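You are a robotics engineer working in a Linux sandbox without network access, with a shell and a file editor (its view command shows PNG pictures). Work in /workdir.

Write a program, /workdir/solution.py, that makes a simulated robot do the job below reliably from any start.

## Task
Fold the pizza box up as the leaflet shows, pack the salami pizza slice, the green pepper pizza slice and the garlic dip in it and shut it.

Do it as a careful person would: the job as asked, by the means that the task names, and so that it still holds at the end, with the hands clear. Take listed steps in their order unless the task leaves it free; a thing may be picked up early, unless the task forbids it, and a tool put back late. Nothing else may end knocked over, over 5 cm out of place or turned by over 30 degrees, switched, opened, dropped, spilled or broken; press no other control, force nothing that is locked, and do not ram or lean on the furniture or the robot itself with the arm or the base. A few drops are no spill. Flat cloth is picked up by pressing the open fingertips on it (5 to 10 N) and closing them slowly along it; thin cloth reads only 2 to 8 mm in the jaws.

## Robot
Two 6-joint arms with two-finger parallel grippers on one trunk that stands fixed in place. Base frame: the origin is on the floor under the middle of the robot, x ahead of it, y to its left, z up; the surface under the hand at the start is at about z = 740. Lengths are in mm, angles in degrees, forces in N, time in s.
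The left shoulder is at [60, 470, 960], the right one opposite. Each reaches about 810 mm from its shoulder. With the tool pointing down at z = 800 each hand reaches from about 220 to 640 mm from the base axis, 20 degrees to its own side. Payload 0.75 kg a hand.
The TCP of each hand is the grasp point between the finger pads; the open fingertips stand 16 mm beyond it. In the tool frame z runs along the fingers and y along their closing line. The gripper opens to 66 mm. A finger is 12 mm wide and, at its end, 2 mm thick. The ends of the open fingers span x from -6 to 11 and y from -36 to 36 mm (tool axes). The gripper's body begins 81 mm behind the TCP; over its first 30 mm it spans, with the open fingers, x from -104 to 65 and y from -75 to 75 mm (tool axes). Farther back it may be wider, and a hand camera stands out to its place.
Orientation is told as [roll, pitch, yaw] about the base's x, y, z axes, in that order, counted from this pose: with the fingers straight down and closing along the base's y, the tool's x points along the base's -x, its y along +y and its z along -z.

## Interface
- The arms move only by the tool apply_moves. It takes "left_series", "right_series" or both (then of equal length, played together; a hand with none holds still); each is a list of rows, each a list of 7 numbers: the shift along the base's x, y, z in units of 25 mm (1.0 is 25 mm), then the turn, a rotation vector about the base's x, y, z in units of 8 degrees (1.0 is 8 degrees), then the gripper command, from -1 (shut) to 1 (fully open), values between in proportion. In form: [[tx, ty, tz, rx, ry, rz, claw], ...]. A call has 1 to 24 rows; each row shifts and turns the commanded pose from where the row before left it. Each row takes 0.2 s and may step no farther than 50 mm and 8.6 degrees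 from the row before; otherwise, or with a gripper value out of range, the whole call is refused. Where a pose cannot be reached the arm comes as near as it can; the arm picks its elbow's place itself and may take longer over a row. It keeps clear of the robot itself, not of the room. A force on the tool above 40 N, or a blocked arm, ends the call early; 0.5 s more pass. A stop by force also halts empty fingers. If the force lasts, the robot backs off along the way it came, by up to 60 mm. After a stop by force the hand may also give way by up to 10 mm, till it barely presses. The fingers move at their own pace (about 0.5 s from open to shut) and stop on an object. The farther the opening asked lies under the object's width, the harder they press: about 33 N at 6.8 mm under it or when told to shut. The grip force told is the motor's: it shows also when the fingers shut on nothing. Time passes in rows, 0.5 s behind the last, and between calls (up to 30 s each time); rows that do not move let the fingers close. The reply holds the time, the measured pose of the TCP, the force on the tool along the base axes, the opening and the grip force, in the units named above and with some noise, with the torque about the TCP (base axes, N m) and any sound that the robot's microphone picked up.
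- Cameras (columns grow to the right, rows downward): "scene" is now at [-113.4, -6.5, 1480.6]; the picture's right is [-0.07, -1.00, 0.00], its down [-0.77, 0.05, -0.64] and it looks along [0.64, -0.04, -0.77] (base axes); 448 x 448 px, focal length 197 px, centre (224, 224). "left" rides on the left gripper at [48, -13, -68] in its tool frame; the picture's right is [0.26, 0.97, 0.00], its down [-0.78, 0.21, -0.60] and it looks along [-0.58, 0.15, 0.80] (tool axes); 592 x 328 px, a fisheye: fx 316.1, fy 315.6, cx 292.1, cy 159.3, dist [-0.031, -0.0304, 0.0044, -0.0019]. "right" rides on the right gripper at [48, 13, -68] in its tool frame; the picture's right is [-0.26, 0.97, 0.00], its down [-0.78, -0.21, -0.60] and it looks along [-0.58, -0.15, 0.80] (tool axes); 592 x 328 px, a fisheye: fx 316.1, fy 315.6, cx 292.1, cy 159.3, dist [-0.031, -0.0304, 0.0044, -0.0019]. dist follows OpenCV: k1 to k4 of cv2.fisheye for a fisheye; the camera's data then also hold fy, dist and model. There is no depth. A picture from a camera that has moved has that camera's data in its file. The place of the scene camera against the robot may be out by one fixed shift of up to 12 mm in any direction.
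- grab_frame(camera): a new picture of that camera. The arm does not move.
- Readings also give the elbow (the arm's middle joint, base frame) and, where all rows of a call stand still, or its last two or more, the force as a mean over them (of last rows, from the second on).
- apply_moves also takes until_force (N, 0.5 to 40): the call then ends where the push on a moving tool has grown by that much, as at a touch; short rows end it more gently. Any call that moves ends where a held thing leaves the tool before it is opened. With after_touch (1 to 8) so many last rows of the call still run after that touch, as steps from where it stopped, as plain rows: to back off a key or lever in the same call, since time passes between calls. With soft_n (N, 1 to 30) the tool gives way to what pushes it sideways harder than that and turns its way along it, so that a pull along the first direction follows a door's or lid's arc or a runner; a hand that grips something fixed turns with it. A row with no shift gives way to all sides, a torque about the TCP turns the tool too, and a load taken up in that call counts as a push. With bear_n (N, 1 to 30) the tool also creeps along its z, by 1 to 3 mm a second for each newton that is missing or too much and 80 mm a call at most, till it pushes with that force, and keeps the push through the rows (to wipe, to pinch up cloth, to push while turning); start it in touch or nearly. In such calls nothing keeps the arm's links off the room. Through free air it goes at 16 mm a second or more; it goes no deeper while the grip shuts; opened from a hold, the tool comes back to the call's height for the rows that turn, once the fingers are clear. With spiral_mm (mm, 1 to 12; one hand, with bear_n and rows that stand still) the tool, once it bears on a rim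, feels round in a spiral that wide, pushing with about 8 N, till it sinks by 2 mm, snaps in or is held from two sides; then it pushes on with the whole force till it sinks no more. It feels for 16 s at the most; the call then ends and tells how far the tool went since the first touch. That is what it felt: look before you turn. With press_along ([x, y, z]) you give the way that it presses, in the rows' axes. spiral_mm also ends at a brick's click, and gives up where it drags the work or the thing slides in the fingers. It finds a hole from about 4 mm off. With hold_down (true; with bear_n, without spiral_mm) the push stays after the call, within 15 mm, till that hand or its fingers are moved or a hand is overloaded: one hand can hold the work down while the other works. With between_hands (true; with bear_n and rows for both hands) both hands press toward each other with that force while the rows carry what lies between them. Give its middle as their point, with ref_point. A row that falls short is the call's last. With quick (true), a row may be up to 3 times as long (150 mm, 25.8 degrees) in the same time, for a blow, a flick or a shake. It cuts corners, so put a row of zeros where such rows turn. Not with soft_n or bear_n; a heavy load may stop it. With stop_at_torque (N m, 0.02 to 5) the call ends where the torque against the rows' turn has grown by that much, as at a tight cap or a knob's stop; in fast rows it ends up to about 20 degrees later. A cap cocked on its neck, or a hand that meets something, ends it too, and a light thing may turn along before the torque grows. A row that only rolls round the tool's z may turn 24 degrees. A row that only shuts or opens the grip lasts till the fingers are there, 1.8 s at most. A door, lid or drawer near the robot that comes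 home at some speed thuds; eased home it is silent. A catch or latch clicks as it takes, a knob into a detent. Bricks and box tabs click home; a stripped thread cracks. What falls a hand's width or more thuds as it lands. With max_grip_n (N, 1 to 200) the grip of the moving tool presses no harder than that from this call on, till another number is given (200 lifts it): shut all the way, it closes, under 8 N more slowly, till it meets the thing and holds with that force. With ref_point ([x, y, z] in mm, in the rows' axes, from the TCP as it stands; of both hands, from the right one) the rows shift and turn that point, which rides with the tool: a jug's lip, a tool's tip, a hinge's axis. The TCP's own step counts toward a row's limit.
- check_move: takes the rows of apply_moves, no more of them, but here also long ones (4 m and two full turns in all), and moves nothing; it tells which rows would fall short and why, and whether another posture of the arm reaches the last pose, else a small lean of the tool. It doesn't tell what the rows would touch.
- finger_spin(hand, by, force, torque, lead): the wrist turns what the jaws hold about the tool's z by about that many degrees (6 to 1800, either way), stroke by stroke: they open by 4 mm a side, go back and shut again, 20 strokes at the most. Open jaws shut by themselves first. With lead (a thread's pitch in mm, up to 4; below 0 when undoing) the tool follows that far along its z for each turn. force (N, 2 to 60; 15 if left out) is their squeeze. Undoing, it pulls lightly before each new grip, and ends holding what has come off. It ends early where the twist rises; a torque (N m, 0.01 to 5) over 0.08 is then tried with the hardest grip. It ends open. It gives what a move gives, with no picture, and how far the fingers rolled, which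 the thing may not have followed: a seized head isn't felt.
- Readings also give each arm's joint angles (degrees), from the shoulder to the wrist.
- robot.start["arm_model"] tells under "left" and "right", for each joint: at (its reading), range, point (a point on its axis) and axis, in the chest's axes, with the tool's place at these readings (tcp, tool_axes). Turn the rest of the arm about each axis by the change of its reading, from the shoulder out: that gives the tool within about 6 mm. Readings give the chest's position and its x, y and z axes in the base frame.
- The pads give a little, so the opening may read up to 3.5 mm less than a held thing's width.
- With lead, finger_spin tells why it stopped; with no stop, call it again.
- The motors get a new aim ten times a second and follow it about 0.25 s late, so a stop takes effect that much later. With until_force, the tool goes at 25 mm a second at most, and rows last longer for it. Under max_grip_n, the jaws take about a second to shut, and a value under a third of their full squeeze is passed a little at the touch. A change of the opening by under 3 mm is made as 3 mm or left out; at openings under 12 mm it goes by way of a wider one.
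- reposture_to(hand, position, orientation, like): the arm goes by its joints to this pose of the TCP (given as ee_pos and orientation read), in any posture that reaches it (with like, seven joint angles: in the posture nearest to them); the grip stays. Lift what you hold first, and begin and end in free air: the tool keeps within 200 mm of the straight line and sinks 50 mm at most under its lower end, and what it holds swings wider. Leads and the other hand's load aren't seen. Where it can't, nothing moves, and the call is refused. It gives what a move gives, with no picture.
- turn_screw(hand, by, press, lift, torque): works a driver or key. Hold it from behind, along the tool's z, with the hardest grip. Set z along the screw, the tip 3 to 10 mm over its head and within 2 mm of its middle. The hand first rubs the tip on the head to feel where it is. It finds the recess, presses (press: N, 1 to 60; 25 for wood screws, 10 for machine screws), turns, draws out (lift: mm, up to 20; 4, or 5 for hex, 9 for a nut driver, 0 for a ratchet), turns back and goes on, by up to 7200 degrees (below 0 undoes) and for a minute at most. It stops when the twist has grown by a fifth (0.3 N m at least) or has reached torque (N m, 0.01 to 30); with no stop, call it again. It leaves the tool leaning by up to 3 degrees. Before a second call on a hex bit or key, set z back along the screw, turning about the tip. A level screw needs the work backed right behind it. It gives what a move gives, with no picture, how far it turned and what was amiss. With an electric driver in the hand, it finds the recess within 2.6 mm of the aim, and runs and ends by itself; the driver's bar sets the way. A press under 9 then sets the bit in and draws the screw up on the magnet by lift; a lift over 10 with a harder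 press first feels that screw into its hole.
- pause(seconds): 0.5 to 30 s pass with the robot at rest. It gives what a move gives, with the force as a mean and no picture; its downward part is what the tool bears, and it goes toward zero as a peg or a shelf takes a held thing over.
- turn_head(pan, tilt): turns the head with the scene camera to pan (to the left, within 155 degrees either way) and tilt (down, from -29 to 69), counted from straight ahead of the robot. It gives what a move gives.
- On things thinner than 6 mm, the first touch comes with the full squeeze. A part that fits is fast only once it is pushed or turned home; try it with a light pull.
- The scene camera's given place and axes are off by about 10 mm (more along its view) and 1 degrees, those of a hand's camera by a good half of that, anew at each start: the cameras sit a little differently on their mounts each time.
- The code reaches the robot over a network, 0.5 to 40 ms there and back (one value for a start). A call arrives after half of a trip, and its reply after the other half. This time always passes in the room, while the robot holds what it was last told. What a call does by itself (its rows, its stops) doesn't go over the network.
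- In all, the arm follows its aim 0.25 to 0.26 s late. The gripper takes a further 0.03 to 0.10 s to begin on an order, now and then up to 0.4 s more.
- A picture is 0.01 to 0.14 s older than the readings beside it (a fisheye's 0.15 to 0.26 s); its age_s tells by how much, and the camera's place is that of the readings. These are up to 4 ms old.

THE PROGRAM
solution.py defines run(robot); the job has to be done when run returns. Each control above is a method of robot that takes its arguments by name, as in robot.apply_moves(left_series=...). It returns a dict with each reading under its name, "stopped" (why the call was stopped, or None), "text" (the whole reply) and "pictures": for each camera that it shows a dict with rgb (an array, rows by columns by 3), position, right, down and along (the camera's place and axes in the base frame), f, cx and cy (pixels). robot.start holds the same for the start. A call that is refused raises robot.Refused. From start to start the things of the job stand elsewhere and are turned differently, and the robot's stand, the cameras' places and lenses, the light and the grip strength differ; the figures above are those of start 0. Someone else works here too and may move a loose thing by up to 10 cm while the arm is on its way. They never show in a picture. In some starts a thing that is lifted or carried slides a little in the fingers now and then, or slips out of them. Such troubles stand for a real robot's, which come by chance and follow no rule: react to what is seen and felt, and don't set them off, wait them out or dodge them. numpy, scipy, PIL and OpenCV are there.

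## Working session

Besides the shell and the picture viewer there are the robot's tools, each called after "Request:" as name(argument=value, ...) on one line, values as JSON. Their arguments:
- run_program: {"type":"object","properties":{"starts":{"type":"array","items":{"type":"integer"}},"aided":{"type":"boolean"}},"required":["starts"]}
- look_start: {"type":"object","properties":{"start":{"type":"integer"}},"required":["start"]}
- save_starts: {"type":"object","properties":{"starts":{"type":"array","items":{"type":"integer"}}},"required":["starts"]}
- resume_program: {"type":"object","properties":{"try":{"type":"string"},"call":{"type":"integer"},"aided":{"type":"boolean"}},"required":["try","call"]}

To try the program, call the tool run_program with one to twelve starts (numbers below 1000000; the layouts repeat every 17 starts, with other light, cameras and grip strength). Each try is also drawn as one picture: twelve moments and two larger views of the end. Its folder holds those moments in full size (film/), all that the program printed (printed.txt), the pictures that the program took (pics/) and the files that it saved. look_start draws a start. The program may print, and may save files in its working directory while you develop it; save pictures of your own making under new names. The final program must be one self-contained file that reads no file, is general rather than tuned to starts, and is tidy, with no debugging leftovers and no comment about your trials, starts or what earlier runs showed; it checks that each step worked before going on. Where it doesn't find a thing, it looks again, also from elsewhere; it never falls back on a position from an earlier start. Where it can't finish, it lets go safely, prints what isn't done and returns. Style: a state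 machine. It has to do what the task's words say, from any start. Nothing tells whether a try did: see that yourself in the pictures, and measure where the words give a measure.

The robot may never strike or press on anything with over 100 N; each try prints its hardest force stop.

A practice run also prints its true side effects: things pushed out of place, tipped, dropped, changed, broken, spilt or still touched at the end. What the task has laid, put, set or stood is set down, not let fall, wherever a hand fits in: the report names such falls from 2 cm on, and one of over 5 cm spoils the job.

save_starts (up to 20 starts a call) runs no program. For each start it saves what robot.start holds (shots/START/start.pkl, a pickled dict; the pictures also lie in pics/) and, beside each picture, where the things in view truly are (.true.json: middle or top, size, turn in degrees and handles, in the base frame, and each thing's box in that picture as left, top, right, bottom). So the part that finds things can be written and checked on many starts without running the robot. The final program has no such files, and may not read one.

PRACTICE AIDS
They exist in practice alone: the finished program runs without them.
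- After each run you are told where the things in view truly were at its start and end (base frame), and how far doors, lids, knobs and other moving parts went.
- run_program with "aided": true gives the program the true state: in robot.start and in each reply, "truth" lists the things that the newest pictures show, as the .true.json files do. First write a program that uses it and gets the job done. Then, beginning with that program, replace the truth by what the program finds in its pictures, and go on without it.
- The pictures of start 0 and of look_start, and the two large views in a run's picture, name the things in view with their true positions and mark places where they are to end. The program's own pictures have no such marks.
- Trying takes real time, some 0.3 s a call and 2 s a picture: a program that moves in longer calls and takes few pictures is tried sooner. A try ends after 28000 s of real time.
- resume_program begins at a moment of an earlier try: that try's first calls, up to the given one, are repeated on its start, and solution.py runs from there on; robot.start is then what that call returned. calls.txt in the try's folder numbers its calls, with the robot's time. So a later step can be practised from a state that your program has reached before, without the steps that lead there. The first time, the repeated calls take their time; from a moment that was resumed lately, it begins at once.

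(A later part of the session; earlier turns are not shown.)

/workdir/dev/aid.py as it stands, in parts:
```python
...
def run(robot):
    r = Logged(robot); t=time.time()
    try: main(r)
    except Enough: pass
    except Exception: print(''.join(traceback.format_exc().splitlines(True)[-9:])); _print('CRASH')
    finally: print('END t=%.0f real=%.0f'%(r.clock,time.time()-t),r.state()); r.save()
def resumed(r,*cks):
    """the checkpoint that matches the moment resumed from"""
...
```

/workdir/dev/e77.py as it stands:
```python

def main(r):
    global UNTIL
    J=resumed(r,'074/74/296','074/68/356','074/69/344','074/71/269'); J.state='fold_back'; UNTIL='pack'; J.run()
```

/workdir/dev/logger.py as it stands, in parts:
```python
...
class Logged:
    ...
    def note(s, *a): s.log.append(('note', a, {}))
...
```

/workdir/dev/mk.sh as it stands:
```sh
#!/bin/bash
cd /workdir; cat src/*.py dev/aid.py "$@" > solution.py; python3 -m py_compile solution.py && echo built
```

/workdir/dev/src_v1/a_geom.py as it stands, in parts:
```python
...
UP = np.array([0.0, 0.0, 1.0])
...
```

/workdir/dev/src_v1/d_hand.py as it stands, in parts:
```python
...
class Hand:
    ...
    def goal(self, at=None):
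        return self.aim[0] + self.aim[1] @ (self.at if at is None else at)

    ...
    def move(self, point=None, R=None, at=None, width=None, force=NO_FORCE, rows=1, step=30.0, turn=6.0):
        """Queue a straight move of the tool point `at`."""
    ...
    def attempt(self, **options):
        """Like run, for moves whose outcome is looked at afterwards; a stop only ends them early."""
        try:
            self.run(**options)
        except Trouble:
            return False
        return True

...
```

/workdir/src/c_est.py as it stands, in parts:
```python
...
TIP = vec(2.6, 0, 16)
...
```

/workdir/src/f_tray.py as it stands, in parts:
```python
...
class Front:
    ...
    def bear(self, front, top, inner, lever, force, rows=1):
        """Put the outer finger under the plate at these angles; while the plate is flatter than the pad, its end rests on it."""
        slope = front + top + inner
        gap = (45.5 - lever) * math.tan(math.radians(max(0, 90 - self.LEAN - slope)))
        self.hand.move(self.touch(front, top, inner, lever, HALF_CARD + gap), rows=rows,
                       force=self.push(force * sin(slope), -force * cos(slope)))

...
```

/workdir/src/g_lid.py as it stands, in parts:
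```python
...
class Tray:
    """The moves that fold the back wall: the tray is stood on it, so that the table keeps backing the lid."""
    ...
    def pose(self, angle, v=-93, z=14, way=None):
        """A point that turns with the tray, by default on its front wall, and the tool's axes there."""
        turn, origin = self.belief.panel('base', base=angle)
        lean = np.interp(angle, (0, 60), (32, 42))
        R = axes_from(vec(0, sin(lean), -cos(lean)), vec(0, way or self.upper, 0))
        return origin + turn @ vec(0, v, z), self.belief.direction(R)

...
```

```bash
cd /workdir && cat src/b_box.py src/c_est.py dev/aid.py; cat dev/tl.sh; dev/mk.sh dev/e77.py
```

```text
# ---------------------------------------------------------------- the box

def rectangle(half_width, v0, v1):
    return [(-half_width, v0), (half_width, v0), (half_width, v1), (-half_width, v1)]


def blank_layout():
    """Panels of the flat blank: parent, a point of the crease, the way out from it, and the outline.

    The box frame has its origin in the middle of the base, v toward the lid and u to the far side.
    The base and the back wall have no parent: their angles count from the table, as either may lie on it.
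    """
    panels = {'base': (None, (0, 91.5), (0, -1), rectangle(86.5, -91.5, 91.5)),
              'front': ('base', (0, -91.5), (0, -1), rectangle(88, -140.5, -91.5)),
              'top': ('front', (0, -140.5), (0, -1), rectangle(84, -147.5, -140.5)),
              'inner': ('top', (0, -147.5), (0, -1), [(-82, -195.3), (82, -195.3), (84, -147.5), (-84, -147.5)]),
              'back': (None, (0, 91.5), (0, 1), rectangle(88, 91.5, 140.5)),
              'lid': ('back', (0, 140.5), (0, 1), rectangle(82, 140.5, 313.6)),
              'flap': ('lid', (0, 313.6), (0, 1), [(-77, 313.6), (77, 313.6), (65, 353.6), (-65, 353.6)])}
    for s, tag in ((1, '+'), (-1, '-')):
        def mirrored(points):
            return [(s * u, v) for u, v in points][::s]
        panels['side' + tag] = ('base', (s * 86.5, 0), (s, 0),
                                mirrored([(86.5, -88.3), (135.5, -88.3), (135.5, 88.3), (86.5, 88.3)]))
        panels['front ear' + tag] = ('side' + tag, (0, -88.3), (0, -1),
                                     mirrored([(90, -147.5), (124, -147.5), (134, -128), (134, -88.3), (90, -88.3)]))
        panels['back ear' + tag] = ('side' + tag, (0, 88.3), (0, 1),
                                    mirrored([(90, 88.3), (134, 88.3), (134, 125), (124, 143.5), (90, 143.5)]))
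        panels['wing' + tag] = ('lid', (s * 82, 0), (s, 0),
                                mirrored([(82, 146), (100, 155), (113, 171), (122, 190), (122, 290), (82, 306)]))
    return panels


PANELS = blank_layout()
CREASES = list(PANELS)
HALF_CARD = 1.5


def outline_samples(spacing=6.0):
    points, normals, owners = [], [], []
    for index, (_, _, _, outline) in enumerate(PANELS.values()):
        corners = np.array(outline, float)
        for a, b in zip(corners, np.roll(corners, -1, 0)):
            along, count = unit(b - a), int(norm(b - a) / spacing)
            for k in range(count):
                points.append(np.r_[a + (b - a) * (k + 1) / (count + 1), 0])
                normals.append([along[1], -along[0], 0])
                owners.append(index)
    points = np.array(points)
    tabs = (points[:, 1] < -195) & (abs(abs(points[:, 0]) - 47.5) < 16.5)
    points[tabs, 1] -= 3
    return points, np.array(normals), np.array(owners)


EDGE_POINTS, EDGE_NORMALS, EDGE_OWNERS = outline_samples()


def panel_frames(pose, angles):
    """Rotation and origin that carry each panel from the flat blank to where it is."""
    frames = {None: (rot_z(pose[2]), vec(pose[0], pose[1], pose[3] + HALF_CARD))}
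    for name, angle in zip(CREASES, angles):
        parent, point, out, _ = PANELS[name]
        R, origin = frames[parent]
        fold, point = rot(vec(out[1], -out[0], 0) * angle), vec(*point, 0)
        frames[name] = (R @ fold, origin + R @ (point - fold @ point))
    return np.array([frames[n][0] for n in PANELS]), np.array([frames[n][1] for n in PANELS])


def card_depths(frames, place, rays, grow=0.0):
    """How far along each ray each panel is met; infinite where the ray misses it."""
    depths = np.full((len(PANELS), len(rays)), np.inf)
    for k, (R, origin, panel) in enumerate(zip(*frames, PANELS.values())):
        start, d = (place - origin) @ R, rays @ R
        corners = np.array(panel[3], float)
        along = unit(np.roll(corners, -1, 0) - corners)
        normals = np.c_[along[:, 1], -along[:, 0]]
        for level in (-HALF_CARD, 0, HALF_CARD):
            t = (level - start[2]) / np.where(abs(d[:, 2]) < 1e-6, 1e-6, d[:, 2])
            at = start[:2] + d[:, :2] * t[:, None]
            hit = ((at @ normals.T - (corners * normals).sum(1)).max(1) < grow) & (t > 0)
            depths[k, hit] = np.minimum(depths[k, hit], t[hit])
    return depths


# ---------------------------------------------------------------- where the hands and the box are

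TIP = vec(2.6, 0, 16)
MOUNTS = {hand: (vec(48.5, -12.6 * s, -67.6),
                 np.array([[0.256 * s, 0.967, 0], [-0.776, 0.2055 * s, -0.596], [-0.576, 0.153 * s, 0.803]]))
          for hand, s in SIDE.items()}


def finger_edges(opening):
    """Points on the fingers' silhouette, the edges' directions there, and a point inside each finger."""
    points, directions, inside = [], [], []
    for s in (1, -1):
        w = s * opening / 2
        for start, way, steps in ((vec(-2.3, w, 16), vec(-0.356, 0.1 * s, -1), np.arange(2, 40, 2.0)),
                                  (vec(7.6, w + 1.89 * s, 16), vec(0.202, 0.442 * s, -1), np.arange(2, 20, 1.0)),
                                  (vec(-2.3, w, 16), vec(1, 0, 0), np.arange(1.5, 9, 0.7))):
            points += [start + step * way for step in steps]
            directions += [way] * len(steps)
            inside += [vec(4, w + 2 * s, 5)] * len(steps)
    return np.array(points), np.array(directions), np.array(inside)


def image_normals(view, points, directions, inside):
    at = view.project(points)
    along = unit(view.project(points + 0.1 * directions) - at)
    normals = np.c_[along[:, 1], -along[:, 0]]
    return at, normals * np.sign(((at - view.project(inside)) * normals).sum(1))[:, None]


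def mount_from_fingers(hand, view, opening):
    """Place and axes of a hand's camera in the tool frame, from the dark fingers in its picture."""
    place, axes = MOUNTS[hand]
    u, _, vt = np.linalg.svd(axes)
    points, directions, inside = finger_edges(opening)

    def mounted(x):
        view.place, view.axes = place + x[:3], u @ vt @ rot(x[3:]).T
        return view

    _, normals = image_normals(mounted(np.zeros(6)), points, directions, inside)
    shifts = np.stack(np.meshgrid(*[np.arange(-16.5, 17, 1.5)] * 3), -1).reshape(-1, 3)
    at = view.project(points[None] - shifts[:, None])
    soft = cv2.GaussianBlur(np.minimum(view.light, 130), (0, 0), 2.5)
    contrast = (sample(soft, at + 3 * normals) - sample(soft, at - 3 * normals)) * view.shows(at, 5)
    x = np.r_[shifts[contrast.mean(1).argmax()], 0, 0, 0]
    for reach in (6, 4, 2):
        at, normals = image_normals(mounted(x), points, directions, inside)
        steps = np.arange(-reach - 1, reach + 1.01, 0.25)
        line = sample(view.light, at[:, None] + normals[:, None] * steps[:, None])
        rise = line[:, 8:] - line[:, :-8]
        found = (rise.max(1) > 15) & view.shows(at, reach + 2)
        edge = at + normals * steps[4:-4][rise.argmax(1)][:, None]
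        x = least_squares(lambda y: np.r_[((mounted(y).project(points) - edge) * normals).sum(1) * found,
                                          y[:3] / 10, y[3:]], x, loss='cauchy', f_scale=0.7).x
    return mounted(x).place, view.axes


class Belief:
    """A Kalman filter over the arms' joint errors, the camera mounts, the box's pose and its creases."""

    OFFSETS = {'left': slice(0, 6), 'right': slice(18, 24)}
    SLACK = {'left': slice(6, 12), 'right': slice(24, 30)}
    MOUNT = {'left': slice(12, 18), 'right': slice(30, 36)}
    POSE, ANGLES = slice(36, 40), slice(40, 55)
    SLACK_SPREAD = vec(0.15, 0.15, 0.2, 0.35, 0.45, 0.25)

    def __init__(self):
        self.x = np.zeros(55)
        self.x[39] = TABLE
        self.cov = np.diag(np.r_[np.zeros(36), 1, 1, 1, 1.5, np.full(15, 0.1)] ** 2)
        self.mounts, self.last_joints = {}, {}
        for hand in SIDE:
            q = inverse(hand, vec(400, 200 * SIDE[hand], 800), DOWNWARD)
            J = np.array([forward(hand, q + d)[0] - forward(hand, q)[0] for d in np.eye(6)]).T
            prior = np.diag(vec(2.5, 1.5, 2, 5, 3, 5) ** -2) + J.T @ J / 7.0 ** 2
            self.cov[self.OFFSETS[hand], self.OFFSETS[hand]] = np.linalg.inv(prior)
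            self.cov[self.SLACK[hand], self.SLACK[hand]] = np.diag(self.SLACK_SPREAD ** 2)
            self.cov[self.MOUNT[hand], self.MOUNT[hand]] = np.diag(vec(0.4, 0.4, 2.0, 0.5, 0.5, 0.5) ** 2)

    def joint_error(self, hand, x=None):
        x = self.x if x is None else x
        return x[self.OFFSETS[hand]] + x[self.SLACK[hand]]

    def aim_camera(self, view, hand, q, x):
        p, R = forward(hand, q + self.joint_error(hand, x))
        place, axes = self.mounts[hand]
        shift, swing = x[self.MOUNT[hand]][:3], rot(x[self.MOUNT[hand]][3:])
        place = TIP + swing @ (place - TIP) + vec(shift[0], shift[1], 0) + shift[2] * unit(place - TIP)
        view.place, view.axes = p + R @ place, axes @ swing.T @ R.T

    def frames(self, x=None):
        x = self.x if x is None else x
        return panel_frames(x[self.POSE], x[self.ANGLES])

    def direction(self, local):
        return rot_z(self.x[38]) @ local

    def place(self, local):
        return self.x[[36, 37, 39]] + self.direction(local)

    def local(self, point):
        return (point - self.x[[36, 37, 39]]) @ rot_z(self.x[38])

    def panel(self, name, **changes):
        """Rotation and origin of a panel, with some creases at other angles than they have."""
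        angles = [changes.get(crease, self.angle(crease)) for crease in CREASES]
        turns, origins = panel_frames(self.x[self.POSE], angles)
        k = list(PANELS).index(name)
        return turns[k], origins[k]

    def edge_points(self):
        turns, origins = self.frames()
        return np.einsum('nij,nj->ni', turns[EDGE_OWNERS], EDGE_POINTS) + origins[EDGE_OWNERS]

    def angle(self, crease):
        return self.x[40 + CREASES.index(crease)]

    def spread(self, crease):
        k = 40 + CREASES.index(crease)
        return math.sqrt(self.cov[k, k])

    def assume(self, index, value, spread):
        self.x[index] = value
        self.cov[index, :] = self.cov[:, index] = 0
        self.cov[index, index] = spread ** 2

    def expect(self, crease, angle, spread):
        self.assume(40 + CREASES.index(crease), angle, spread)

    def loosen(self, mm, degrees):
        self.cov[[36, 37, 38], [36, 37, 38]] += vec(mm, mm, degrees) ** 2

    def forget_slack(self, hand, q):
        """The play in the gears settles anew as the joints turn."""
        keep = math.exp(-norm(q - self.last_joints.get(hand, q)) / 25 - 0.05)
        part = self.SLACK[hand]
        self.x[part] *= keep
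        self.cov[part, :] *= keep
        self.cov[:, part] *= keep
        self.cov[part, part] += np.diag(self.SLACK_SPREAD ** 2) * (1 - keep ** 2)
        self.last_joints[hand] = q

    def silhouette(self, view, x):
        """The outline samples that should show against the table: owners, points on the panels, pixels, normals."""
        turns, origins = frames = self.frames(x)
        R = turns[EDGE_OWNERS]
        points = np.einsum('nij,nj->ni', R, EDGE_POINTS) + origins[EDGE_OWNERS]
        outward = np.einsum('nij,nj->ni', R, EDGE_NORMALS)
        at, normals = image_normals(view, points, np.cross(outward, R[:, :, 2]), points - outward)
        face = np.sign(((view.project(points + R[:, :, 2]) - at) * normals).sum(1)) * HALF_CARD
        at = view.project(points + R[:, :, 2] * face[:, None])
        keep = view.shows(at, -60) & (unit(points - view.place) @ view.axes[2] > 0.3)
        for gap in (1.5, 5):
            rays = view.rays(at + gap * normals)
            keep &= np.isinf(card_depths(frames, view.place, rays).min(0)) & (rays[:, 2] < -0.05)
        return EDGE_OWNERS[keep], (EDGE_POINTS + UP * face[:, None])[keep], at[keep], normals[keep]

    def linearise(self, view, hand, q, x, basis):
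        """The silhouette at x, and how its pixels move along each column of the basis."""
        self.aim_camera(view, hand, q, x)
        owners, local, at, normals = self.silhouette(view, x)
        motion = np.zeros((len(at), 2, basis.shape[1]))
        for k, column in enumerate(basis.T):
            y = x + 0.01 * column
            self.aim_camera(view, hand, q, y)
            turns, origins = self.frames(y)
            motion[:, :, k] = (view.project(np.einsum('nij,nj->ni', turns[owners], local) + origins[owners]) - at) * 100
        self.aim_camera(view, hand, q, x)
        return at, normals, motion

    def observe(self, view, hand, q, card, room):
        """Fit the card's outline to a hand's picture."""
        values, vectors = np.linalg.eigh(self.cov)
        root = vectors * np.sqrt(np.maximum(values, 1e-12))
        z = self.search(view, hand, q, root, card)
        for reach in (12, 7, 4, 3):
            at, normals, motion = self.linearise(view, hand, q, self.x + root @ z, root)
            found, miss, telling = find_edges(view, at, normals, reach)
            J = np.einsum('ni,nik->nk', normals, motion)[found]
            step = np.zeros(len(z))
            for _ in range(6):
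                weight = 0.35 / (1 + ((miss[found] - J @ step) / (reach / 3)) ** 2) / (reach / 3) ** 2
                information = np.eye(len(z)) + J.T @ (J * weight[:, None])
                step = np.linalg.solve(information, J.T @ (weight * miss[found]) - z)
            z = z + step
        agree = np.zeros(len(at), bool)
        agree[found] = abs(miss[found] - J @ step) < 1.8
        telling &= room.bare(view.on_level(at, TABLE))
        fit = Fit(self.x + root @ z, root @ np.linalg.inv(information) @ root.T, agree, telling, norm(z))
        self.aim_camera(view, hand, q, fit.x)
        return fit

    def search(self, view, hand, q, root, card):
        """Coarse search of the whole prior for the state that puts card inside the outline and table outside."""
        random = np.random.default_rng(0)
        z, spread = np.zeros(len(root)), np.eye(len(root))
        for _ in range(4):
            at, normals, motion = self.linearise(view, hand, q, self.x + root @ z, root)
            if len(at) < 10:
                break
            at, normals, motion, start = at[::2], normals[::2], motion[::2], z
            for _ in range(3):
                steps = random.standard_normal((400, len(z))) @ spread.T + z - start
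                moved = at + np.einsum('nik,mk->mni', motion, steps)
                blur = float(np.clip(np.median(((moved - at) * normals).sum(2).std(0)) / 2, 2, 14))
                soft = cv2.GaussianBlur(card, (0, 0), blur)
                score = (sample(soft, moved - blur * normals) - sample(soft, moved + blur * normals)).sum(1)
                best = steps[np.argsort(0.5 * ((steps + start) ** 2).sum(1) - score)[:40]]
                z = start + best.mean(0)
                spread = np.linalg.cholesky(0.8 * np.cov(best.T) + 0.25 * spread @ spread.T)
        return z

    def accept(self, fit):
        self.x, self.cov = fit.x, fit.cov

    def explain(self, view, hand, q, guesses, room):
        """The best fit to a picture; where the box does not fit at its place, it is sought farther off."""
        self.forget_slack(hand, q)
        card, fits = card_mask(view) * room.backdrop(view), []
        for mm in (2, 10, 30):
            fits.append(self.best_guess(view, hand, q, card, room, guesses, mm))
            fits[-1].score -= 8 * mm
            best = max(fits, key=lambda fit: fit.score)
            if best.count >= 15 and best.share > 0.9 and best.surprise < 2.2:
                break
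        return best

    def best_guess(self, view, hand, q, card, room, guesses, mm):
        """The best fit, starting from each guess in turn; a guess gives creases an angle and a spread."""
        fits = []
        for guess in guesses:
            trial = self.variant()
            trial.loosen(mm, mm / 3)
            for crease, (angle, spread) in guess.items():
                trial.expect(crease, angle, spread)
            fit = trial.observe(view, hand, q, card, room)
            fit.score += float((card * shadow(view.project, trial.frames(fit.x), card.shape)).sum()) + (0 if fits else 150)
            fits.append(fit)
        return max(fits, key=lambda fit: fit.score)

    def variant(self, pose=None):
        """A copy, with the box at another place and yaw if these are given."""
        other = copy.copy(self)
        other.x, other.cov = self.x.copy(), self.cov.copy()
        if pose is not None:
            other.x[36:39] = pose
        return other


class Fit:
    """The outcome of laying the box's outline over one picture."""

    def __init__(self, x, cov, agree, telling, surprise):
        self.x, self.cov, self.surprise = x, cov, surprise
        self.count, doubts = int(agree.sum()), int((telling & ~agree).sum())
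        self.share = self.count / max(1, self.count + doubts)
        self.score = 60 * (self.count - doubts) - 20 * surprise ** 2


def card_mask(view):
    """+1 on brown card, -1 on the green table, 0 where the picture is too dark or neither."""
    mask = np.clip((view.warmth + 0.01) / 0.05, -1, 1)
    return (mask * np.clip((view.light - 55) / 25, 0, 1)).astype(np.float32)


def shadow(project, frames, shape):
    """Which pixels of a picture the card covers."""
    image = np.zeros(shape, np.uint8)
    for k, (R, origin) in enumerate(zip(*frames)):
        for level in (-HALF_CARD, HALF_CARD):
            pixels = project((EDGE_POINTS[EDGE_OWNERS == k] + level * UP) @ R.T + origin) - 0.5
            cv2.fillPoly(image, [np.round(pixels.clip(-2000, 2000) * 8).astype(np.int32)], 1, shift=3)
    return image


def find_edges(view, at, normals, reach):
    """Along each normal: whether card gives way to table, how far off, and whether the picture could tell."""
    steps = np.arange(-reach - 2, reach + 2.1, 0.5)
    line = at[:, None] + normals[:, None] * steps[:, None]
    warmth, kind = sample(view.warmth, line), sample(card_mask(view), line)
    drop = warmth[:, 2:-6] - warmth[:, 6:-2]
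    drop[(kind[:, :-8] < 0.2) | (kind[:, 8:] > -0.2)] = 0
    best = drop.argmax(1)
    near = np.clip(best[:, None] + np.arange(-2, 3), 0, drop.shape[1] - 1)
    weight = np.take_along_axis(drop, near, 1).clip(0) ** 2 + 1e-12
    miss = (steps[4:-4][near] * weight).sum(1) / weight.sum(1)
    seen = view.shows(at)
    return (drop.max(1) > 0.03) & seen, miss, seen & (abs(kind[:, [0, -1]]).min(1) > 0.5)



import pickle, traceback, time
np.set_printoptions(precision=1,suppress=True,linewidth=220)
NAMES={'right side':'side+','left side':'side-','right front ear':'front ear+','left front ear':'front ear-','right back ear':'back ear+','left back ear':'back ear-','front wall':'front','wall top':'top','inner wall':'inner','back wall':'back','lid':'lid','right lid wing':'wing+','left lid wing':'wing-','lid flap':'flap'}
def ab(k): return ''.join(w[0] for w in k.split()[:-1])+(k.split()[-1][0] if ' ' in k else k[:2])+(k[-1] if k[-1] in '+-' else '')
_print=print; OUT=[]
def print(*a,**k):
    with open('log.txt','a') as f: _print(*a,**k,file=f)
class Logged:
    def __init__(s, robot):
        s._r = robot; s.start = robot.start; s.Refused = robot.Refused; s.log = [('start', {}, robot.start)]; s.T={}; s.now={}; s.n=0; s.clock=0; s._up(robot.start)
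    def _up(s,r):
        t=r.get('truth'); t=(t['things'] if isinstance(t,dict) else t) or []; s.clock=r.get('clock',s.clock)
        s.now={NAMES.get(x['name'].replace('pizza box ',''),x['name']):x for x in t}; s.T.update(s.now)
    def __getattr__(s, name):
        if name.startswith('__'): raise AttributeError(name)
        f = getattr(s._r, name)
        def g(**kw):
            try: r = f(**kw)
            except s.Refused as e: print('REFUSED',str(e)[:200]); raise
            s.n+=1
            for line in r['text'].splitlines():
                if line.startswith('heard'): print('#%d'%s.n,line)
            if r.get('stopped'): print('#%d STOP'%s.n,r['stopped'][:90])
            if 'out of reach' in r['text']: print('#%d SHORT'%s.n,r['text'][r['text'].index('out of reach'):][:120].replace('\n',' '))
            q={k:v for k,v in r.items() if k not in('text','truth')}; q['truth']={k:{a:b for a,b in v.items() if a in('centre','yaw','now')} for k,v in (s._up(r) or s.now).items()}
            if r.get('pictures'): q['pictures']={c:dict(p,rgb=cv2.imencode('.jpg',p['rgb'],[1,96,cv2.IMWRITE_JPEG_SAMPLING_FACTOR,0x111111])[1]) for c,p in r['pictures'].items()}
            q['n']=s.n; s.log.append((name, kw, q)); return r
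        return g
    def ang(s,n): return s.T[n]['now'] if n in s.T else -99
    def state(s,only=None):
        b=s.now.get('pizza box')
        return ('%.0f,%.0f,%.0f y%.0f t%.0f '%(*b['centre'],b['yaw'],b.get('tilt',0)) if b else '')+' '.join('%s=%.0f'%(ab(k),s.now[k]['now']) for k in only or CREASES if k in s.now and abs(s.now[k]['now'])>1.5)
    def save(s):
        with open('log.pkl', 'wb') as f: pickle.dump(s.log, f)
def _fnote(f,tag):
    A=f.hand; B=f.belief; w=A.opening(); r=A.robot
    loc=lambda s:B.local(A.point(fingertip(w,s)))-f.middle
    i,o=loc(-f.outer),loc(f.outer); F=np.array(A.reading('wrist_force'))
    print('  #%d %s %s i%.0f,%.0f o%.0f,%.0f F%.0f,%.0f w%.0f/%.0f a%.0f'%(r.n,f.name,tag,i@f.out,i[2],o@f.out,o[2],F[2],F@B.direction(f.out),w,A.reading('finger_force'),r.ang(f.name)))
Flap.note=_fnote
def _hnote(H,tag):
    B=H.belief; F=np.array(H.reading('wrist_force'))@rot_z(B.x[38])
    print('  #%d'%H.robot.n,tag,'p%.0f,%.0f,%.0f'%tuple(B.local(H.point())),'F%.0f,%.0f,%.0f'%tuple(F),'w%.0f/%.0f'%(H.opening(),H.reading('finger_force')),H.robot.state())
Hand.note=_hnote
def _jnote(J,H,view,fit):
    r=J.robot; B=J.belief; b=r.now.get('pizza box'); r.log.append(('note',('belief',H.name,H.joints(),B.x.copy(),B.cov.copy(),dict(B.mounts),J.guesses),{}))
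    d=fit.x[36:39]-vec(*b['centre'][:2],b['yaw']) if b else np.zeros(3); d[2]=wrap(d[2])
    show=[k for k,c in enumerate(CREASES) if c in J.guesses[0] or (c in r.now and abs(fit.x[40+k]-r.ang(c))>8)]
    print(' #%d look %s n%d %.2f s%.1f at %.0f,%.0f,%.0f off %.0f,%.0f,%.1f z%.1f'%(r.n,H.name[0],fit.count,fit.share,fit.surprise,*fit.x[36:39],*d,fit.x[39]-740),
          ' '.join('%s=%.0f~%.0f(%.0f)'%(ab(CREASES[k]),fit.x[40+k],fit.cov[40+k,40+k]**.5,r.ang(CREASES[k])) for k in show))
Job.note=_jnote
def _dnote(f,H,tag,pose):
    r=H.robot; t=r.now.get(f.name); B=H.belief; o=''
    if t:
        c=vec(*t['centre'])+(0 if f.round else rot_z(t['yaw'])@vec(17.5,0,0)); c[2]=t['foot_top_z'][0]+f.height
        b=r.T['pizza box']; l=(c-vec(*b['centre']))@rot_z(b['yaw'])
        o='true uv %.0f,%.0f y%.0f foot %.0f tilt %.0f'%(l[0],l[1],wrap(t['yaw']-b['yaw']+90),t['foot_top_z'][0]-740,t['tilt'])
        if pose is not None: o+=' err %.0f,%.0f,%.1f,%.0f'%(*(pose[:3]-c),0 if f.round else wrap(pose[3]-t['yaw']))
    print('  #%d %s %s m%.2f tip z%.1f w%.0f/%.1f'%(r.n,f.name[:3],tag,f.match,H.point(TIP)[2]-740,H.opening(),H.reading('finger_force')),o)
Food.note=_dnote
import sys,types
_m=sys.modules['sol']=types.ModuleType('sol')
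for _c in list(globals().values()):
    if isinstance(_c,type) and _c.__module__==Job.__module__ and _c is not Job: _c.__module__='sol'; setattr(_m,_c.__name__,_c)
for _c in (salami_pattern,pepper_pattern,dip_pattern): _c.__module__='sol'; setattr(_m,_c.__name__,_c)
Job.__module__='sol'; _m.Job=Job
def ckpt(J,name):
    r=J.robot; hs=(J.left,J.right); keep=[(h.robot,h.reply) for h in hs]; J.robot=None
    for h in hs: h.robot=None; h.reply={k:v for k,v in h.reply.items() if k!='pictures'}
    try: pickle.dump((J,r.T,r.n),open('ck_%d.pkl'%r.n,'wb'))
    except Exception as e: print('NOCK',e)
    J.robot=r
    for h in hs: h.robot=r
    print('== %s CK %d t=%.0f'%(name,r.n,r.clock),r.state())
def load(r,path):
    J,T,r.n=pickle.load(open('/workdir/runs/'+path,'rb')); T.update(r.T); r.T=T; J.robot=r
    for h in (J.left,J.right): h.robot=r
    B=J.belief
    if len(B.x)==54:
        B.x=np.insert(B.x,40,0); B.cov=np.insert(np.insert(B.cov,40,0,0),40,0,1); B.cov[40,40]=.01; J.standing=False
    return J
UNTIL=None
class Enough(Exception): pass
def _wrap(name,is_state):
    f=getattr(Job,name)
    def g(J,*a,**k):
        if is_state and name==UNTIL: ckpt(J,name); raise Enough()
        ckpt(J,name+(' '+a[0] if a and isinstance(a[0],str) else '')); return f(J,*a,**k)
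    setattr(Job,name,g)
for _n in ('survey','fold_sides','fold_ears','raise_front','roll_front','lock_front','fold_back','fold_flaps','pack','shut'): _wrap(_n,True)
_wrap('crease',False)
def main(r): Job(r).run()
def run(robot):
    r = Logged(robot); t=time.time()
    try: main(r)
    except Enough: pass
    except Exception: print(''.join(traceback.format_exc().splitlines(True)[-9:])); _print('CRASH')
    finally: print('END t=%.0f real=%.0f'%(r.clock,time.time()-t),r.state()); r.save()
def resumed(r,*cks):
    """the checkpoint that matches the moment resumed from"""
    def miss(c):
        J=pickle.load(open('/workdir/runs/'+c,'rb'))[0]; q=max((J.left.reply,J.right.reply),key=lambda q:q['clock'])
        return sum(norm(np.array(q[h+'_ee_pos'])-r.start[h+'_ee_pos']) for h in SIDE)
    cks=['%s_start%s/ck_%s.pkl'%tuple(c.split('/')) for c in cks]; c=min(cks,key=miss); print('RESUME',c,'%.1f'%miss(c))
    J=load(r,c); J.left.partner,J.right.partner=J.right,J.left; J.foods=foods()
    for h in (J.left,J.right): h.reply=r.start; h.played=h.told,h.rest,h.force
    return J
#!/bin/bash
# tl.sh RUN PATTERN : log from the first line matching
sed -n "/$2/,\$p" /workdir/runs/${1/_/_start}/log.txt | sed -E 's/ (fr|to|in|si\+|si-|fe\+|fe-|be\+|be-)=(8[7-9]|9[0-4])(~[0-9]+\([0-9-]+\))?//g; s/ z0\.[0-9]//' | cut -c1-${4:-150} | head -${3:-60}
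built
```

Request:
resume_program(try="074_start74", call=296, aided=true)

```text
start 74: the program ran to its end; ended at 842 s after 153 calls; force stops 0; side effects: none; picture: runs/078_start74/film.png
truly, at the start (base frame, mm): pizza box middle [393.0, -161.0, 741.0], turned 0.0 degrees; salami pizza slice middle [542.0, 291.0, 761.0], turned -90.0 degrees; pizza box inside top [393.0, -160.0, 743.0], turned 0.0 degrees; green pepper pizza slice middle [455.0, 289.0, 761.0], turned 90.0 degrees; garlic dip middle [360.0, 290.0, 764.0], turned -90.0 degrees; pizza box back wall middle [394.0, -45.0, 741.0], turned to -0.0 degrees (shut 90.0, open 0.0); pizza box left back ear middle [283.0, -45.0, 741.0], turned to 0.0 degrees (shut 90.0, open 0.0); pizza box lid middle [395.0, 66.0, 741.0], turned to 0.0 degrees (shut 90.0, open 0.0); pizza box left side middle [282.0, -161.0, 741.0], turned to 0.0 degrees (shut 90.0, open 0.0); pizza box left lid wing middle [294.0, 70.0, 741.0], turned to 0.0 degrees (shut 90.0, open 0.0); pizza box right back ear middle [505.0, -46.0, 741.0], turned to 0.0 degrees (shut 90.0, open 0.0); pizza box right lid wing middle [496.0, 69.0, 741.0], turned to 0.0 degrees (shut 90.0, open 0.0); pizza box right side middle [505.0, -162.0, 741.0], turned to 0.0 degrees (shut 90.0, open 0.0); pizza box lid flap middle [395.0, 172.0, 741.0], turned to 0.0 degrees (shut 90.0, open 0.0); pizza serving board middle [450.0, 290.0, 746.0], turned -90.0 degrees; pizza box front wall middle [393.0, -278.0, 741.0], turned to -0.0 degrees (shut 90.0, open 0.0)
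truly, at the end (base frame, mm): pizza box middle [403.0, -17.0, 741.0], turned 179.0 degrees; salami pizza slice middle [542.0, 291.0, 761.0], turned -90.0 degrees; pizza box inside top [403.0, -19.0, 743.0], turned 179.0 degrees; green pepper pizza slice middle [455.0, 289.0, 761.0], turned 90.0 degrees; garlic dip middle [360.0, 290.0, 764.0], turned -90.0 degrees; pizza box wall top middle [404.0, 71.0, 791.0], turned to 79.1 degrees (shut 90.0, open 0.0); pizza box front wall middle [404.0, 75.0, 766.0], turned to 89.5 degrees (shut 90.0, open 0.0); pizza box inner wall middle [404.0, 68.0, 768.0], turned to 99.9 degrees (shut 90.0, open 0.0); pizza box lid flap middle [400.0, -293.0, 872.0], turned to 80.9 degrees (shut 90.0, open 0.0); pizza box left side middle [490.0, -18.0, 766.0], turned to 89.3 degrees (shut 90.0, open 0.0); pizza box right side middle [317.0, -16.0, 766.0], turned to 89.9 degrees (shut 90.0, open 0.0); pizza box lid middle [401.0, -226.0, 810.0], turned to -0.3 degrees (shut 90.0, open 0.0); pizza serving board middle [450.0, 290.0, 746.0], turned -90.0 degrees; pizza box left lid wing middle [482.0, -220.0, 828.0], turned to 93.0 degrees (shut 90.0, open 0.0); pizza box right lid wing middle [319.0, -218.0, 828.0], turned to 89.7 degrees (shut 90.0, open 0.0); pizza box left back ear middle [462.0, -105.0, 766.0], turned to 91.2 degrees (shut 90.0, open 0.0)
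truly, parts that move: pizza box back wall turns from 90 (shut) to 0 (open) degrees: -0 at the start, -0.1 to 90 on the way, 30.5 at the end; pizza box left back ear turns from 90 (shut) to 0 (open) degrees: 0 at the start, 0 to 92.2 on the way, 91.2 at the end; pizza box lid turns from 90 (shut) to 0 (open) degrees: 0 at the start, -0.3 to 0.4 on the way, -0.3 at the end; pizza box left side turns from 90 (shut) to 0 (open) degrees: 0 at the start, 0 to 89.4 on the way, 89.3 at the end; pizza box left lid wing turns from 90 (shut) to 0 (open) degrees: 0 at the start, 0 to 156.5 on the way, 93 at the end; pizza box right back ear turns from 90 (shut) to 0 (open) degrees: 0 at the start, 0 to 94.1 on the way, 92.9 at the end; pizza box right lid wing turns from 90 (shut) to 0 (open) degrees: 0 at the start, 0 to 151.3 on the way, 89.7 at the end; pizza box right side turns from 90 (shut) to 0 (open) degrees: 0 at the start, 0 to 90 on the way, 89.9 at the end
```

```bash
cd /workdir && dev/tl.sh 078_74 RESUME 120 170
```

```text
RESUME 074_start74/ck_296.pkl 0.4
== fold_back CK 296 t=576 372,-84,741 y173 t0 to=79 in=100
 #299 look r n93 0.99 s1.9 at 368,-83,173 off -2,4,-0.1
 #307 look r n93 0.99 s0.8 at 400,17,180 off -3,1,-0.9
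 #311 look l n95 1.00 s1.9 at 402,14,180 off -1,-2,-0.8
 #314 look r n164 1.00 s0.8 at 402,13,180 off -1,-3,-0.8 ba=2~1(-0) li=-1~2(0)
  #321 stood p-0,104,185 F6,-6,7 w33/3 404,-76,833 y-180 t90 to=79 in=100 ba=90
  #322 held p-1,55,182 F-3,-2,22 w34/5 404,-53,830 y-180 t75 to=79 in=100 ba=75
 #327 look r n62 1.00 s1.2 at 402,13,180 off -2,66,0.1 ba=75~1(-99)
== fold_flaps CK 327 t=636 404,-53,830 y-180 t75 to=79 in=100
== crease wing+ CK 327 t=636 404,-53,830 y-180 t75 to=79 in=100
 #330 look r n61 0.92 s1.3 at 403,14,179 off -1,67,-0.6 ba=0~0(75)
  #333 wing+ edge i-28,6 o37,-1 F3,10 w66/1 a0
  #334 wing+ pinch i-25,1 o41,-2 F22,11 w66/0 a-0
  #335 wing+ t-0 i-24,1 o40,0 F21,15 w64/16 a3
  #336 wing+ top i-13,2 o19,32 F20,15 w44/7 a55
 #340 look r n54 1.00 s1.7 at 401,18,184 off -4,69,-1.3 ba=0~0(76) wi+=24~3(27)
  #343 wing+ pinch i-25,1 o35,-0 F22,4 w60/10 a28
  #346 wing+ top132/42/19 i-20,2 o-10,11 F20,13 w14/0 a138
 #350 look r n59 1.00 s0.5 at 401,18,184 off -4,70,-1.3 ba=0~0(76) wi+=68~1(69)
  #354 wing+ over i-92,21 o-26,17 F7,6 w66/0 a150
  #355 wing+ more i-92,21 o-26,16 F6,5 w66/0 a151
  #356 wing+ held i-93,20 o-27,16 F5,4 w66/0 a151
 #360 look r n45 1.00 s1.3 at 399,16,184 off -6,68,-1.2 z-0.0 ba=0~0(76) wi+=90~1(90)
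== crease wing- CK 360 t=694 405,-52,830 y-175 t76 to=79 in=100 ba=76 wi+=90
 #363 look r n40 0.98 s0.7 at 400,16,184 off -5,68,-1.3 z-0.0 ba=0~0(76)
  #366 wing- edge i-26,5 o40,-2 F1,13 w66/0 a0
  #367 wing- pinch i-25,0 o41,-3 F23,10 w66/0 a-0
  #368 wing- t-0 i-25,1 o40,0 F15,16 w66/15 a4
  #369 wing- top i-23,2 o8,29 F18,7 w41/0 a12
 #373 look r n36 0.97 s0.9 at 398,15,184 off -6,67,-0.5 z-0.0 ba=0~0(76) wi-=5~4(12)
  #375 wing- edge i-28,5 o37,-2 F1,14 w66/1 a12
  #376 wing- pinch i-26,0 o40,-3 F22,15 w66/1 a12
  #377 wing- t-0 i-26,0 o39,0 F13,19 w65/14 a16
  #378 wing- top i-19,2 o13,31 F18,12 w43/0 a68
 #382 look r n39 1.00 s1.3 at 400,15,179 off -2,69,-0.6 z-0.0 ba=0~0(76) wi-=25~5(33)
  #385 wing- pinch i-28,0 o30,-2 F25,9 w58/4 a41
  #388 wing- top131/42/20 i-26,2 o-16,11 F22,8 w14/0 a150
 #392 look r n24 1.00 s1.5 at 401,12,179 off -1,66,-0.6 z-0.0 ba=0~0(76) wi-=76~1(76)
  #399 wing- over i-93,18 o-27,13 F5,5 w66/0 a155
  #400 wing- held i-93,17 o-27,12 F4,4 w66/0 a156
 #404 look r n37 0.95 s0.4 at 401,12,179 off -1,66,-0.6 z-0.0 ba=0~0(76) wi-=93~1(93)
== crease flap CK 404 t=768 402,-54,830 y-180 t76 to=79 in=100 ba=76 wi+=90 wi-=93
 #407 look r n34 1.00 s0.4 at 401,12,180 off -1,66,-0.4 z-0.0
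  #409 flap edge i-27,7 o39,0 F2,11 w66/0 a0
  #410 flap pinch i-25,1 o41,-2 F15,9 w66/0 a0
  #411 flap t-0 i-25,0 o41,1 F18,11 w66/15 a4
  #412 flap top i-11,3 o22,33 F17,15 w45/8 a58
 #416 look r n33 1.00 s0.3 at 401,12,179 off -1,66,-0.5 z-0.0 fl=27~3(26)
  #420 flap pinch i-26,0 o33,-1 F18,3 w59/7 a26
  #423 flap top132/42/19 i-20,2 o-9,11 F20,9 w14/0 a130
 #427 look r n32 1.00 s0.3 at 400,12,180 off -2,66,-0.5 z-0.0 fl=67~1(67)
  #433 flap over i-91,26 o-25,21 F4,5 w66/1 a140
  #434 flap held i-91,25 o-25,21 F4,5 w66/1 a140
 #438 look r n43 1.00 s0.4 at 400,12,179 off -2,66,-0.5 z-0.0 ba=0~0(76) fl=82~1(81)
  #440 sprung p-2,-68,128 F-6,4,-2 w21/0 403,-17,741 y179 t0 to=79 in=100 ba=30 fl=81 wi-=93
  #442 down p-3,-83,54 F-2,1,3 w0/26 403,-17,741 y179 t0 to=79 in=100 ba=30 fl=81
 #446 look r n245 1.00 s3.3 at 403,-20,179 off -0,-3,-0.1 z-0.1 ba=29~1(30) li=1~1(-0)
 #449 look r n239 1.00 s0.7 at 403,-20,179 off 0,-3,-0.2 z-0.0
== pack CK 449 t=842 403,-17,741 y179 t0 to=79 in=100 fl=81 wi+=90 wi-=93
END t=842 real=370 403,-17,741 y179 t0 to=79 in=100 fl=81 wi+=90 wi-=93
```

View /workdir/runs/078_start74/film.png

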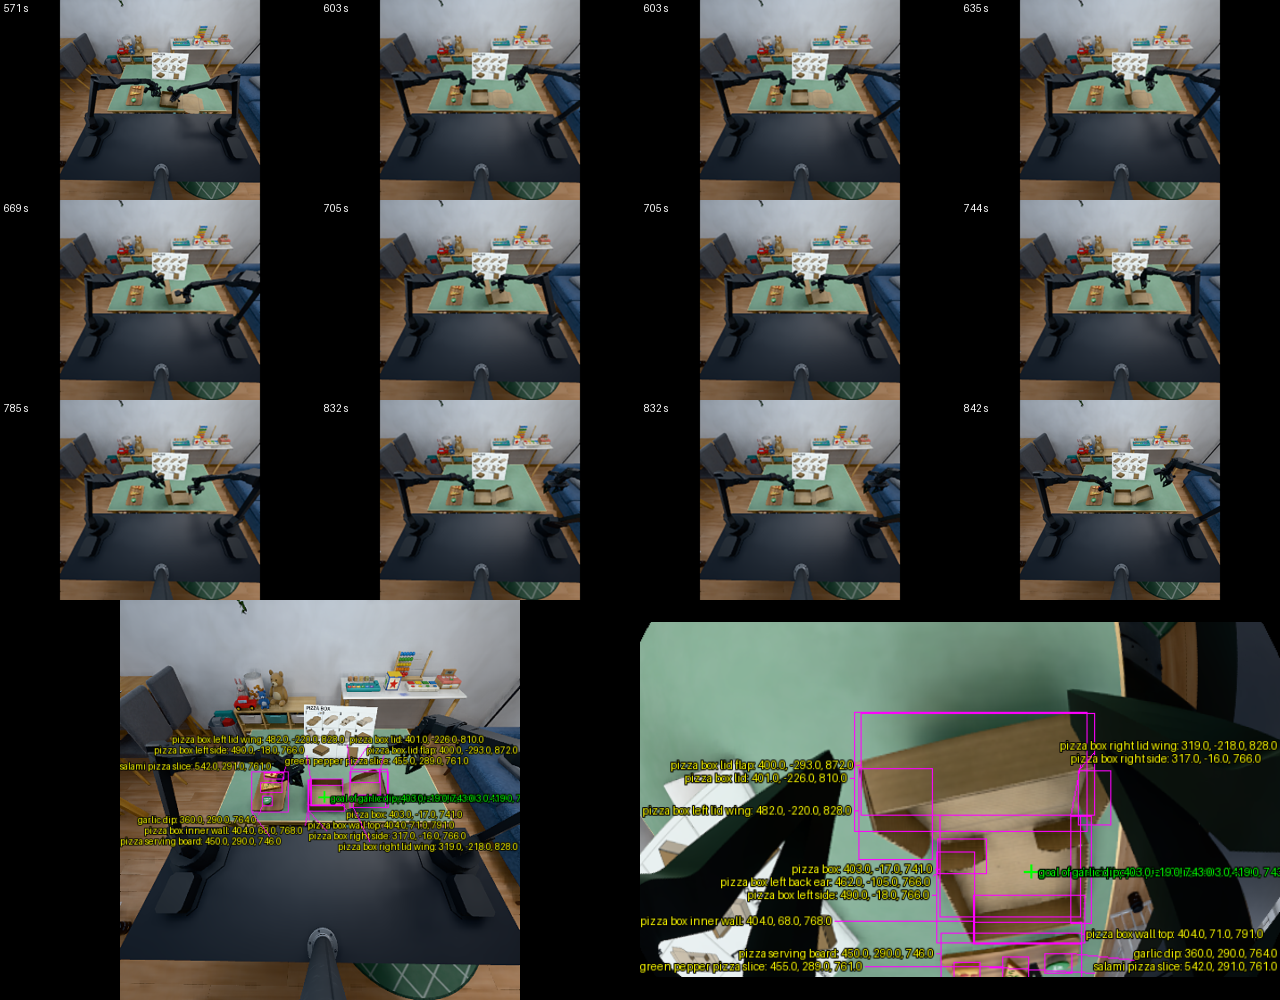

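```bash
cd /workdir && cat dev/truth.py | head -30; python3 dev/truth.py 078_74 436 446 back 2>&1 | tail -20; ls runs/078_start74/ runs/078_start74/film | head -50
```

```text
import sys,pickle,numpy as np
run,a,b=sys.argv[1],int(sys.argv[2]),int(sys.argv[3]); n,s=run.split('_'); keys=sys.argv[4].split(',')
for name,kw,q in pickle.load(open('/workdir/runs/%s_start%s/log.pkl'%(n,s),'rb')):
    if a<=q.get('n',-1)<=b:
        h='left' if 'left_series' in kw else 'right' if 'right_series' in kw else None; T=q['truth']
        print(q['n'],h and h[0],h and np.round(q[h+'_ee_pos']),h and np.round(q[h+'_wrist_force']),' '.join('%s=%.0f'%(k,T[k]['now']) for k in keys if k in T), T.get('pizza box',{}).get('centre'))
436 r [ 403. -256.  839.] [ 1. -0.  2.] back=76 [402.0, -54.0, 830.0]
437 r [ 403. -256.  838.] [1. 1. 2.] back=76 [402.0, -54.0, 830.0]
438 None None None back=76 [402.0, -54.0, 830.0]
439 r [ 318. -559.  953.] [0. 1. 3.] back=76 [402.0, -54.0, 830.0]
440 l [415. 105. 884.] [ 6. -4. -2.] back=30 [403.0, -17.0, 741.0]
441 l [416.  78. 878.] [ 1. -0.  2.] back=30 [403.0, -17.0, 741.0]
442 l [416. 110. 815.] [ 2. -1.  3.] back=30 [403.0, -17.0, 741.0]
443 l [415. 111. 853.] [-1.  1. -4.] back=30 [403.0, -17.0, 741.0]
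444 r [ 399. -322.  972.] [-5. -2. -2.]  [403.0, -17.0, 741.0]
445 r [ 399. -322.  972.] [-5. -2. -2.]  [403.0, -17.0, 741.0]
446 None None None  [403.0, -17.0, 741.0]
runs/078_start74/:
calls.txt
ck_296.pkl
ck_327.pkl
ck_360.pkl
ck_404.pkl
ck_449.pkl
film
film.png
log.pkl
log.txt
pics
printed.txt
solution.py

runs/078_start74/film:
00_571s.png
01_603s.png
02_603s.png
03_635s.png
04_669s.png
05_705s.png
06_705s.png
07_744s.png
08_785s.png
09_832s.png
10_832s.png
11_842s.png
```

```bash
cd /workdir && sed -n 1,75p src/f_tray.py; diff dev/src_v1/j_job.py src/j_job.py | head -120
```

```text
# ---------------------------------------------------------------- ears and the front wall

def axes_from(fingers, closing):
    """Tool axes with the fingers pointing one way and closing along another."""
    closing = unit(closing - (closing @ fingers) * fingers)
    return np.column_stack([np.cross(closing, fingers), closing, fingers])


def facing(toward, lean):
    """Tool axes that lean away from a level direction, with the camera's side up and the jaws across it."""
    R = axes_from(toward * sin(lean) - UP * cos(lean), np.cross(UP, toward))
    return R if R[:, 0] @ toward > 0 else R @ rot_z(180)


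def either_way(hand, poses):
    """The poses, or the same with the hand turned round, whichever suits the arm better."""
    return max(poses, [(p, R @ rot_z(180)) for p, R in poses], key=hand.ease)


def pin_poses(belief, hand, spot, least=20):
    """The way down for a shut hand that leans toward its own shoulder."""
    point = belief.place(vec(*spot, 3))
    back = hand.homeward(point)
    leans = [axes_from(-UP * cos(lean) - back * sin(lean), np.cross(back, UP)) for lean in range(least, 41, 5)]
    return max(([(point + 75 * UP, R), (point, R)] for R in leans), key=lambda poses: min(11, hand.ease(poses)))


def pin(belief, hand, spot, force, least=20):
    """Press the card to the table."""
    point, R = pin_poses(belief, hand, spot, least)[-1]
    hand.travel(point + 8 * UP, R, width=0).settle(3)
    hand.move(point - UP, force=-3 * UP, rows=2).move(point, force=-force * UP, rows=2).run()


def ear_poses(belief, hand, name, angles):
    side, end = (1 if '+' in name else -1), (1 if 'back' in name else -1)
    poses = []
    for angle in angles:
        R, origin = belief.panel(name, **{name: angle})
        poses.append((origin + R @ vec(side * 118, end * 123, 0), axes_from(-side * R[:, 0], R[:, 2])))
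    return either_way(hand, poses)


def fold_ear(belief, hand, name, angle, hold):
    """Take an ear by its faces and turn it well past square, so that it springs back to square."""
    start = belief.angle(name)
    there, back = np.linspace(start, angle, int(abs(angle - start) / 8) + 2), np.linspace(angle, 0.58 * angle, 8)[1:]
    poses = ear_poses(belief, hand, name, np.r_[there, back])
    point, R = poses[0]
    hand.travel(point - 32 * R[:, 2], R, width=30).settle().move(point).settle()
    hand.move(width=0, rows=4).attempt(max_grip_n=CARD_GRIP)
    hand.note('ear')
    for point, R in poses[1:len(there)]:
        hand.move(point, R, turn=8.2)
    hand.attempt()
    hand.wait(hold)
    hand.note('turned')
    for point, R in poses[len(there):]:
        hand.move(point, R, turn=8.2)
    hand.move(width=22, rows=2).move(point - 32 * R[:, 2]).attempt()


def wall_grip(belief, hand, motion):
    """The hand's poses in that grip on a standing side wall with which it best follows a motion of the box.

    `motion` gives, for the wall on either side, the rotations and origins that the box is to go through.
    The poses end where the arm can follow no farther.
    """
    options = []
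    for name, s in (('side+', 1), ('side-', -1)):
        turn, origin = belief.panel(name)
        for v, lean, flip in itertools.product((0, -40, 40), (0, -20, 20), (0, 180)) if belief.angle(name) > 65 else ():
            spot = belief.local(origin + turn @ vec(s * 115, v, 0))
6c6
< BASE_SPOT, LID_SPOT, LID_END = (0, 20), (0, 215), (0, 300)
---
> LID_SPOT, LID_END = (0, 215), (0, 300)
33c33
<         self.guesses, self.lost, self.foods = [{}], True, foods()
---
>         self.guesses, self.lost, self.standing, self.foods = [{}], True, False, foods()
136a137
>             self.free(hand)
146a148
>         self.free(hand)
166c168
<             self.peek(self.left, 0, 320 if spot[1] > 100 else -60)
---
>             self.peek(self.left, 0, 320)
168a171,190
>     def hold_tray(self):
>         belief = self.belief
>         if not (self.standing and self.left.presses_at(Tray(belief, self.left).pose(Tray.HELD)[0])):
>             self.peek(self.left, 0, -150, heading=(0, 1))
>             self.behind_lid()
>             self.standing = True
>             Tray(belief, self.left).stand_up()
>             belief.expect('base', Tray.HELD, 3)
>             belief.expect('back', 0, 0.3)
> 
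>     def free(self, hand):
>         """Before the hand that holds the tray up leaves, it sets it down; the other one makes room for the lid."""
>         if self.standing and hand is self.left:
>             self.park(self.right)
>             self.standing = False
>             self.belief.expect('base', 0, 0.1)
>             self.belief.expect('back', 45, 10)
>             self.belief.loosen(6, 2)
>             Tray(self.belief, hand).set_down()
> 
207c229
<     def flap_need(self, name, spot):
---
>     def flap_need(self, name):
209,211c231,233
<             flap = Flap(belief, self.right, name)
<             return min(flap.ease(), self.left.ease(pin_poses(belief, self.left, spot)),
<                        self.room.inside(flap.place(flap.length + 8, 0)))
---
>             flap, left = Flap(belief, self.right, name), self.left
>             holding = left.ease(pin_poses(belief, left, LID_SPOT)) if 'side' in name else Tray(belief, left).ease()
>             return min(flap.ease(), holding, self.room.inside(flap.place(flap.length + 8, 0)))
226c248
<         return min(lid.ease(), self.right.ease(lid.lifting()), self.left.ease([front_pose(belief)]), self.left.ease(slots) + 5)
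---
>         return min(lid.ease(), self.left.ease([front_pose(belief)]), self.left.ease(slots) + 5)
228c250
<     def crease(self, name, fold, spot, *usual):
---
>     def crease(self, name, fold, *usual):
236,237c258,262
<                 self.arrange(self.flap_need(name, spot), *usual)
<             self.hold(spot)
---
>                 self.arrange(self.flap_need(name), *usual)
>             if 'side' in name:
>                 self.hold(LID_SPOT)
>             else:
>                 self.hold_tray()
241c266
<             if self.best_pose(self.flap_need(name, spot), usual)[0] is not None:
---
>             if self.best_pose(self.flap_need(name), usual)[0] is not None:
272c297
<                                                                  self.best_pose(self.flap_need(side, LID_SPOT), usual)[1])):
---
>                                                                  self.best_pose(self.flap_need(side), usual)[1])):
274c299
<                 self.crease(name, SIDE_FOLD, LID_SPOT, *usual)
---
>                 self.crease(name, SIDE_FOLD, *usual)
344,351c369
<         return 'crease_lid'
< 
<     def crease_lid(self):
<         for name, fold, usual in (('wing+', WING_FOLD, (430, -70, 180)), ('wing-', WING_FOLD, (420, -20, 173)),
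<                                   ('flap', FLAP_FOLD, (420, -40, 175))):
<             if self.belief.angle(name) < fold.least or name in self.guesses[0]:
<                 self.crease(name, fold, BASE_SPOT, *usual)
<         return 'raise_lid'
---
>         return 'fold_back'
355c373
<             self.guesses = [{crease: (self.belief.angle(crease), 4) for crease in ('back', 'lid')}]
---
>             self.guesses = [{crease: (self.belief.angle(crease), max(4, self.belief.spread(crease))) for crease in ('back', 'lid')}]
358,378c376,389
<     def steady_front(self):
<         self.peek(self.left, 0, -150, heading=(0, 1))
<         press_front(self.belief, self.left, 22)
< 
<     def raise_lid(self):
<         lid = Lid(self.belief, self.right)
<         if lid.angle() < 10:
<             self.arrange(self.lid_need, *LID_PLACE)
<         self.steady_front()
<         self.behind_lid()
<         lid = Lid(self.belief, self.right)
<         if lid.angle() < 10:
<             self.guesses = chain(('back', 'lid'), (14, 0), (0, 0), spread=4)
<             lid.lift()
<         elif lid.angle() < 22:
<             self.guesses = chain(('back', 'lid'), (32, 0), (30, 15), (14, 0))
<             lid.get_under()
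<             lid.push(lid.angle(), 100)
<             lid.push(100, 20).move(self.right.goal() - 50 * lid.forward).attempt()
<         else:
<             return 'pack'
---
>     def fold_back(self):
>         self.arrange(self.flap_need('wing+'), *LID_PLACE)
>         self.hold_tray()
>         self.guesses = one_of('base', Tray.HELD, 30, 0)
```

```bash
cd /workdir && cat > dev/e79.py <<'EOF'

def _sd(self):
    hand = self.hand
    for angle in np.linspace(self.HELD, 25, 11):
        self.bear(angle, 0).attempt(); hand.note('s%d' % angle)
    hand.move(*self.pose(25, -110)).attempt()
    hand.note('sprung')
    hand.move(*self.pose(50, -110, 30), at=TIP, width=0).move(*self.pose(65, -110, 60)).move(*self.pose(65, -85, 60))
    for angle in np.linspace(60, 0, 13):
        hand.move(*self.pose(angle, -82, 52), rows=2)
        if angle % 10 == 0: hand.attempt(); hand.note('d%d' % angle)
    hand.move(hand.goal() + 40 * UP).attempt()
Tray.set_down=_sd
def main(r):
    J=resumed(r,'078/74/404'); J.state='fold_flaps'; J.run()
EOF
dev/mk.sh dev/e79.py
```

```text
built
```

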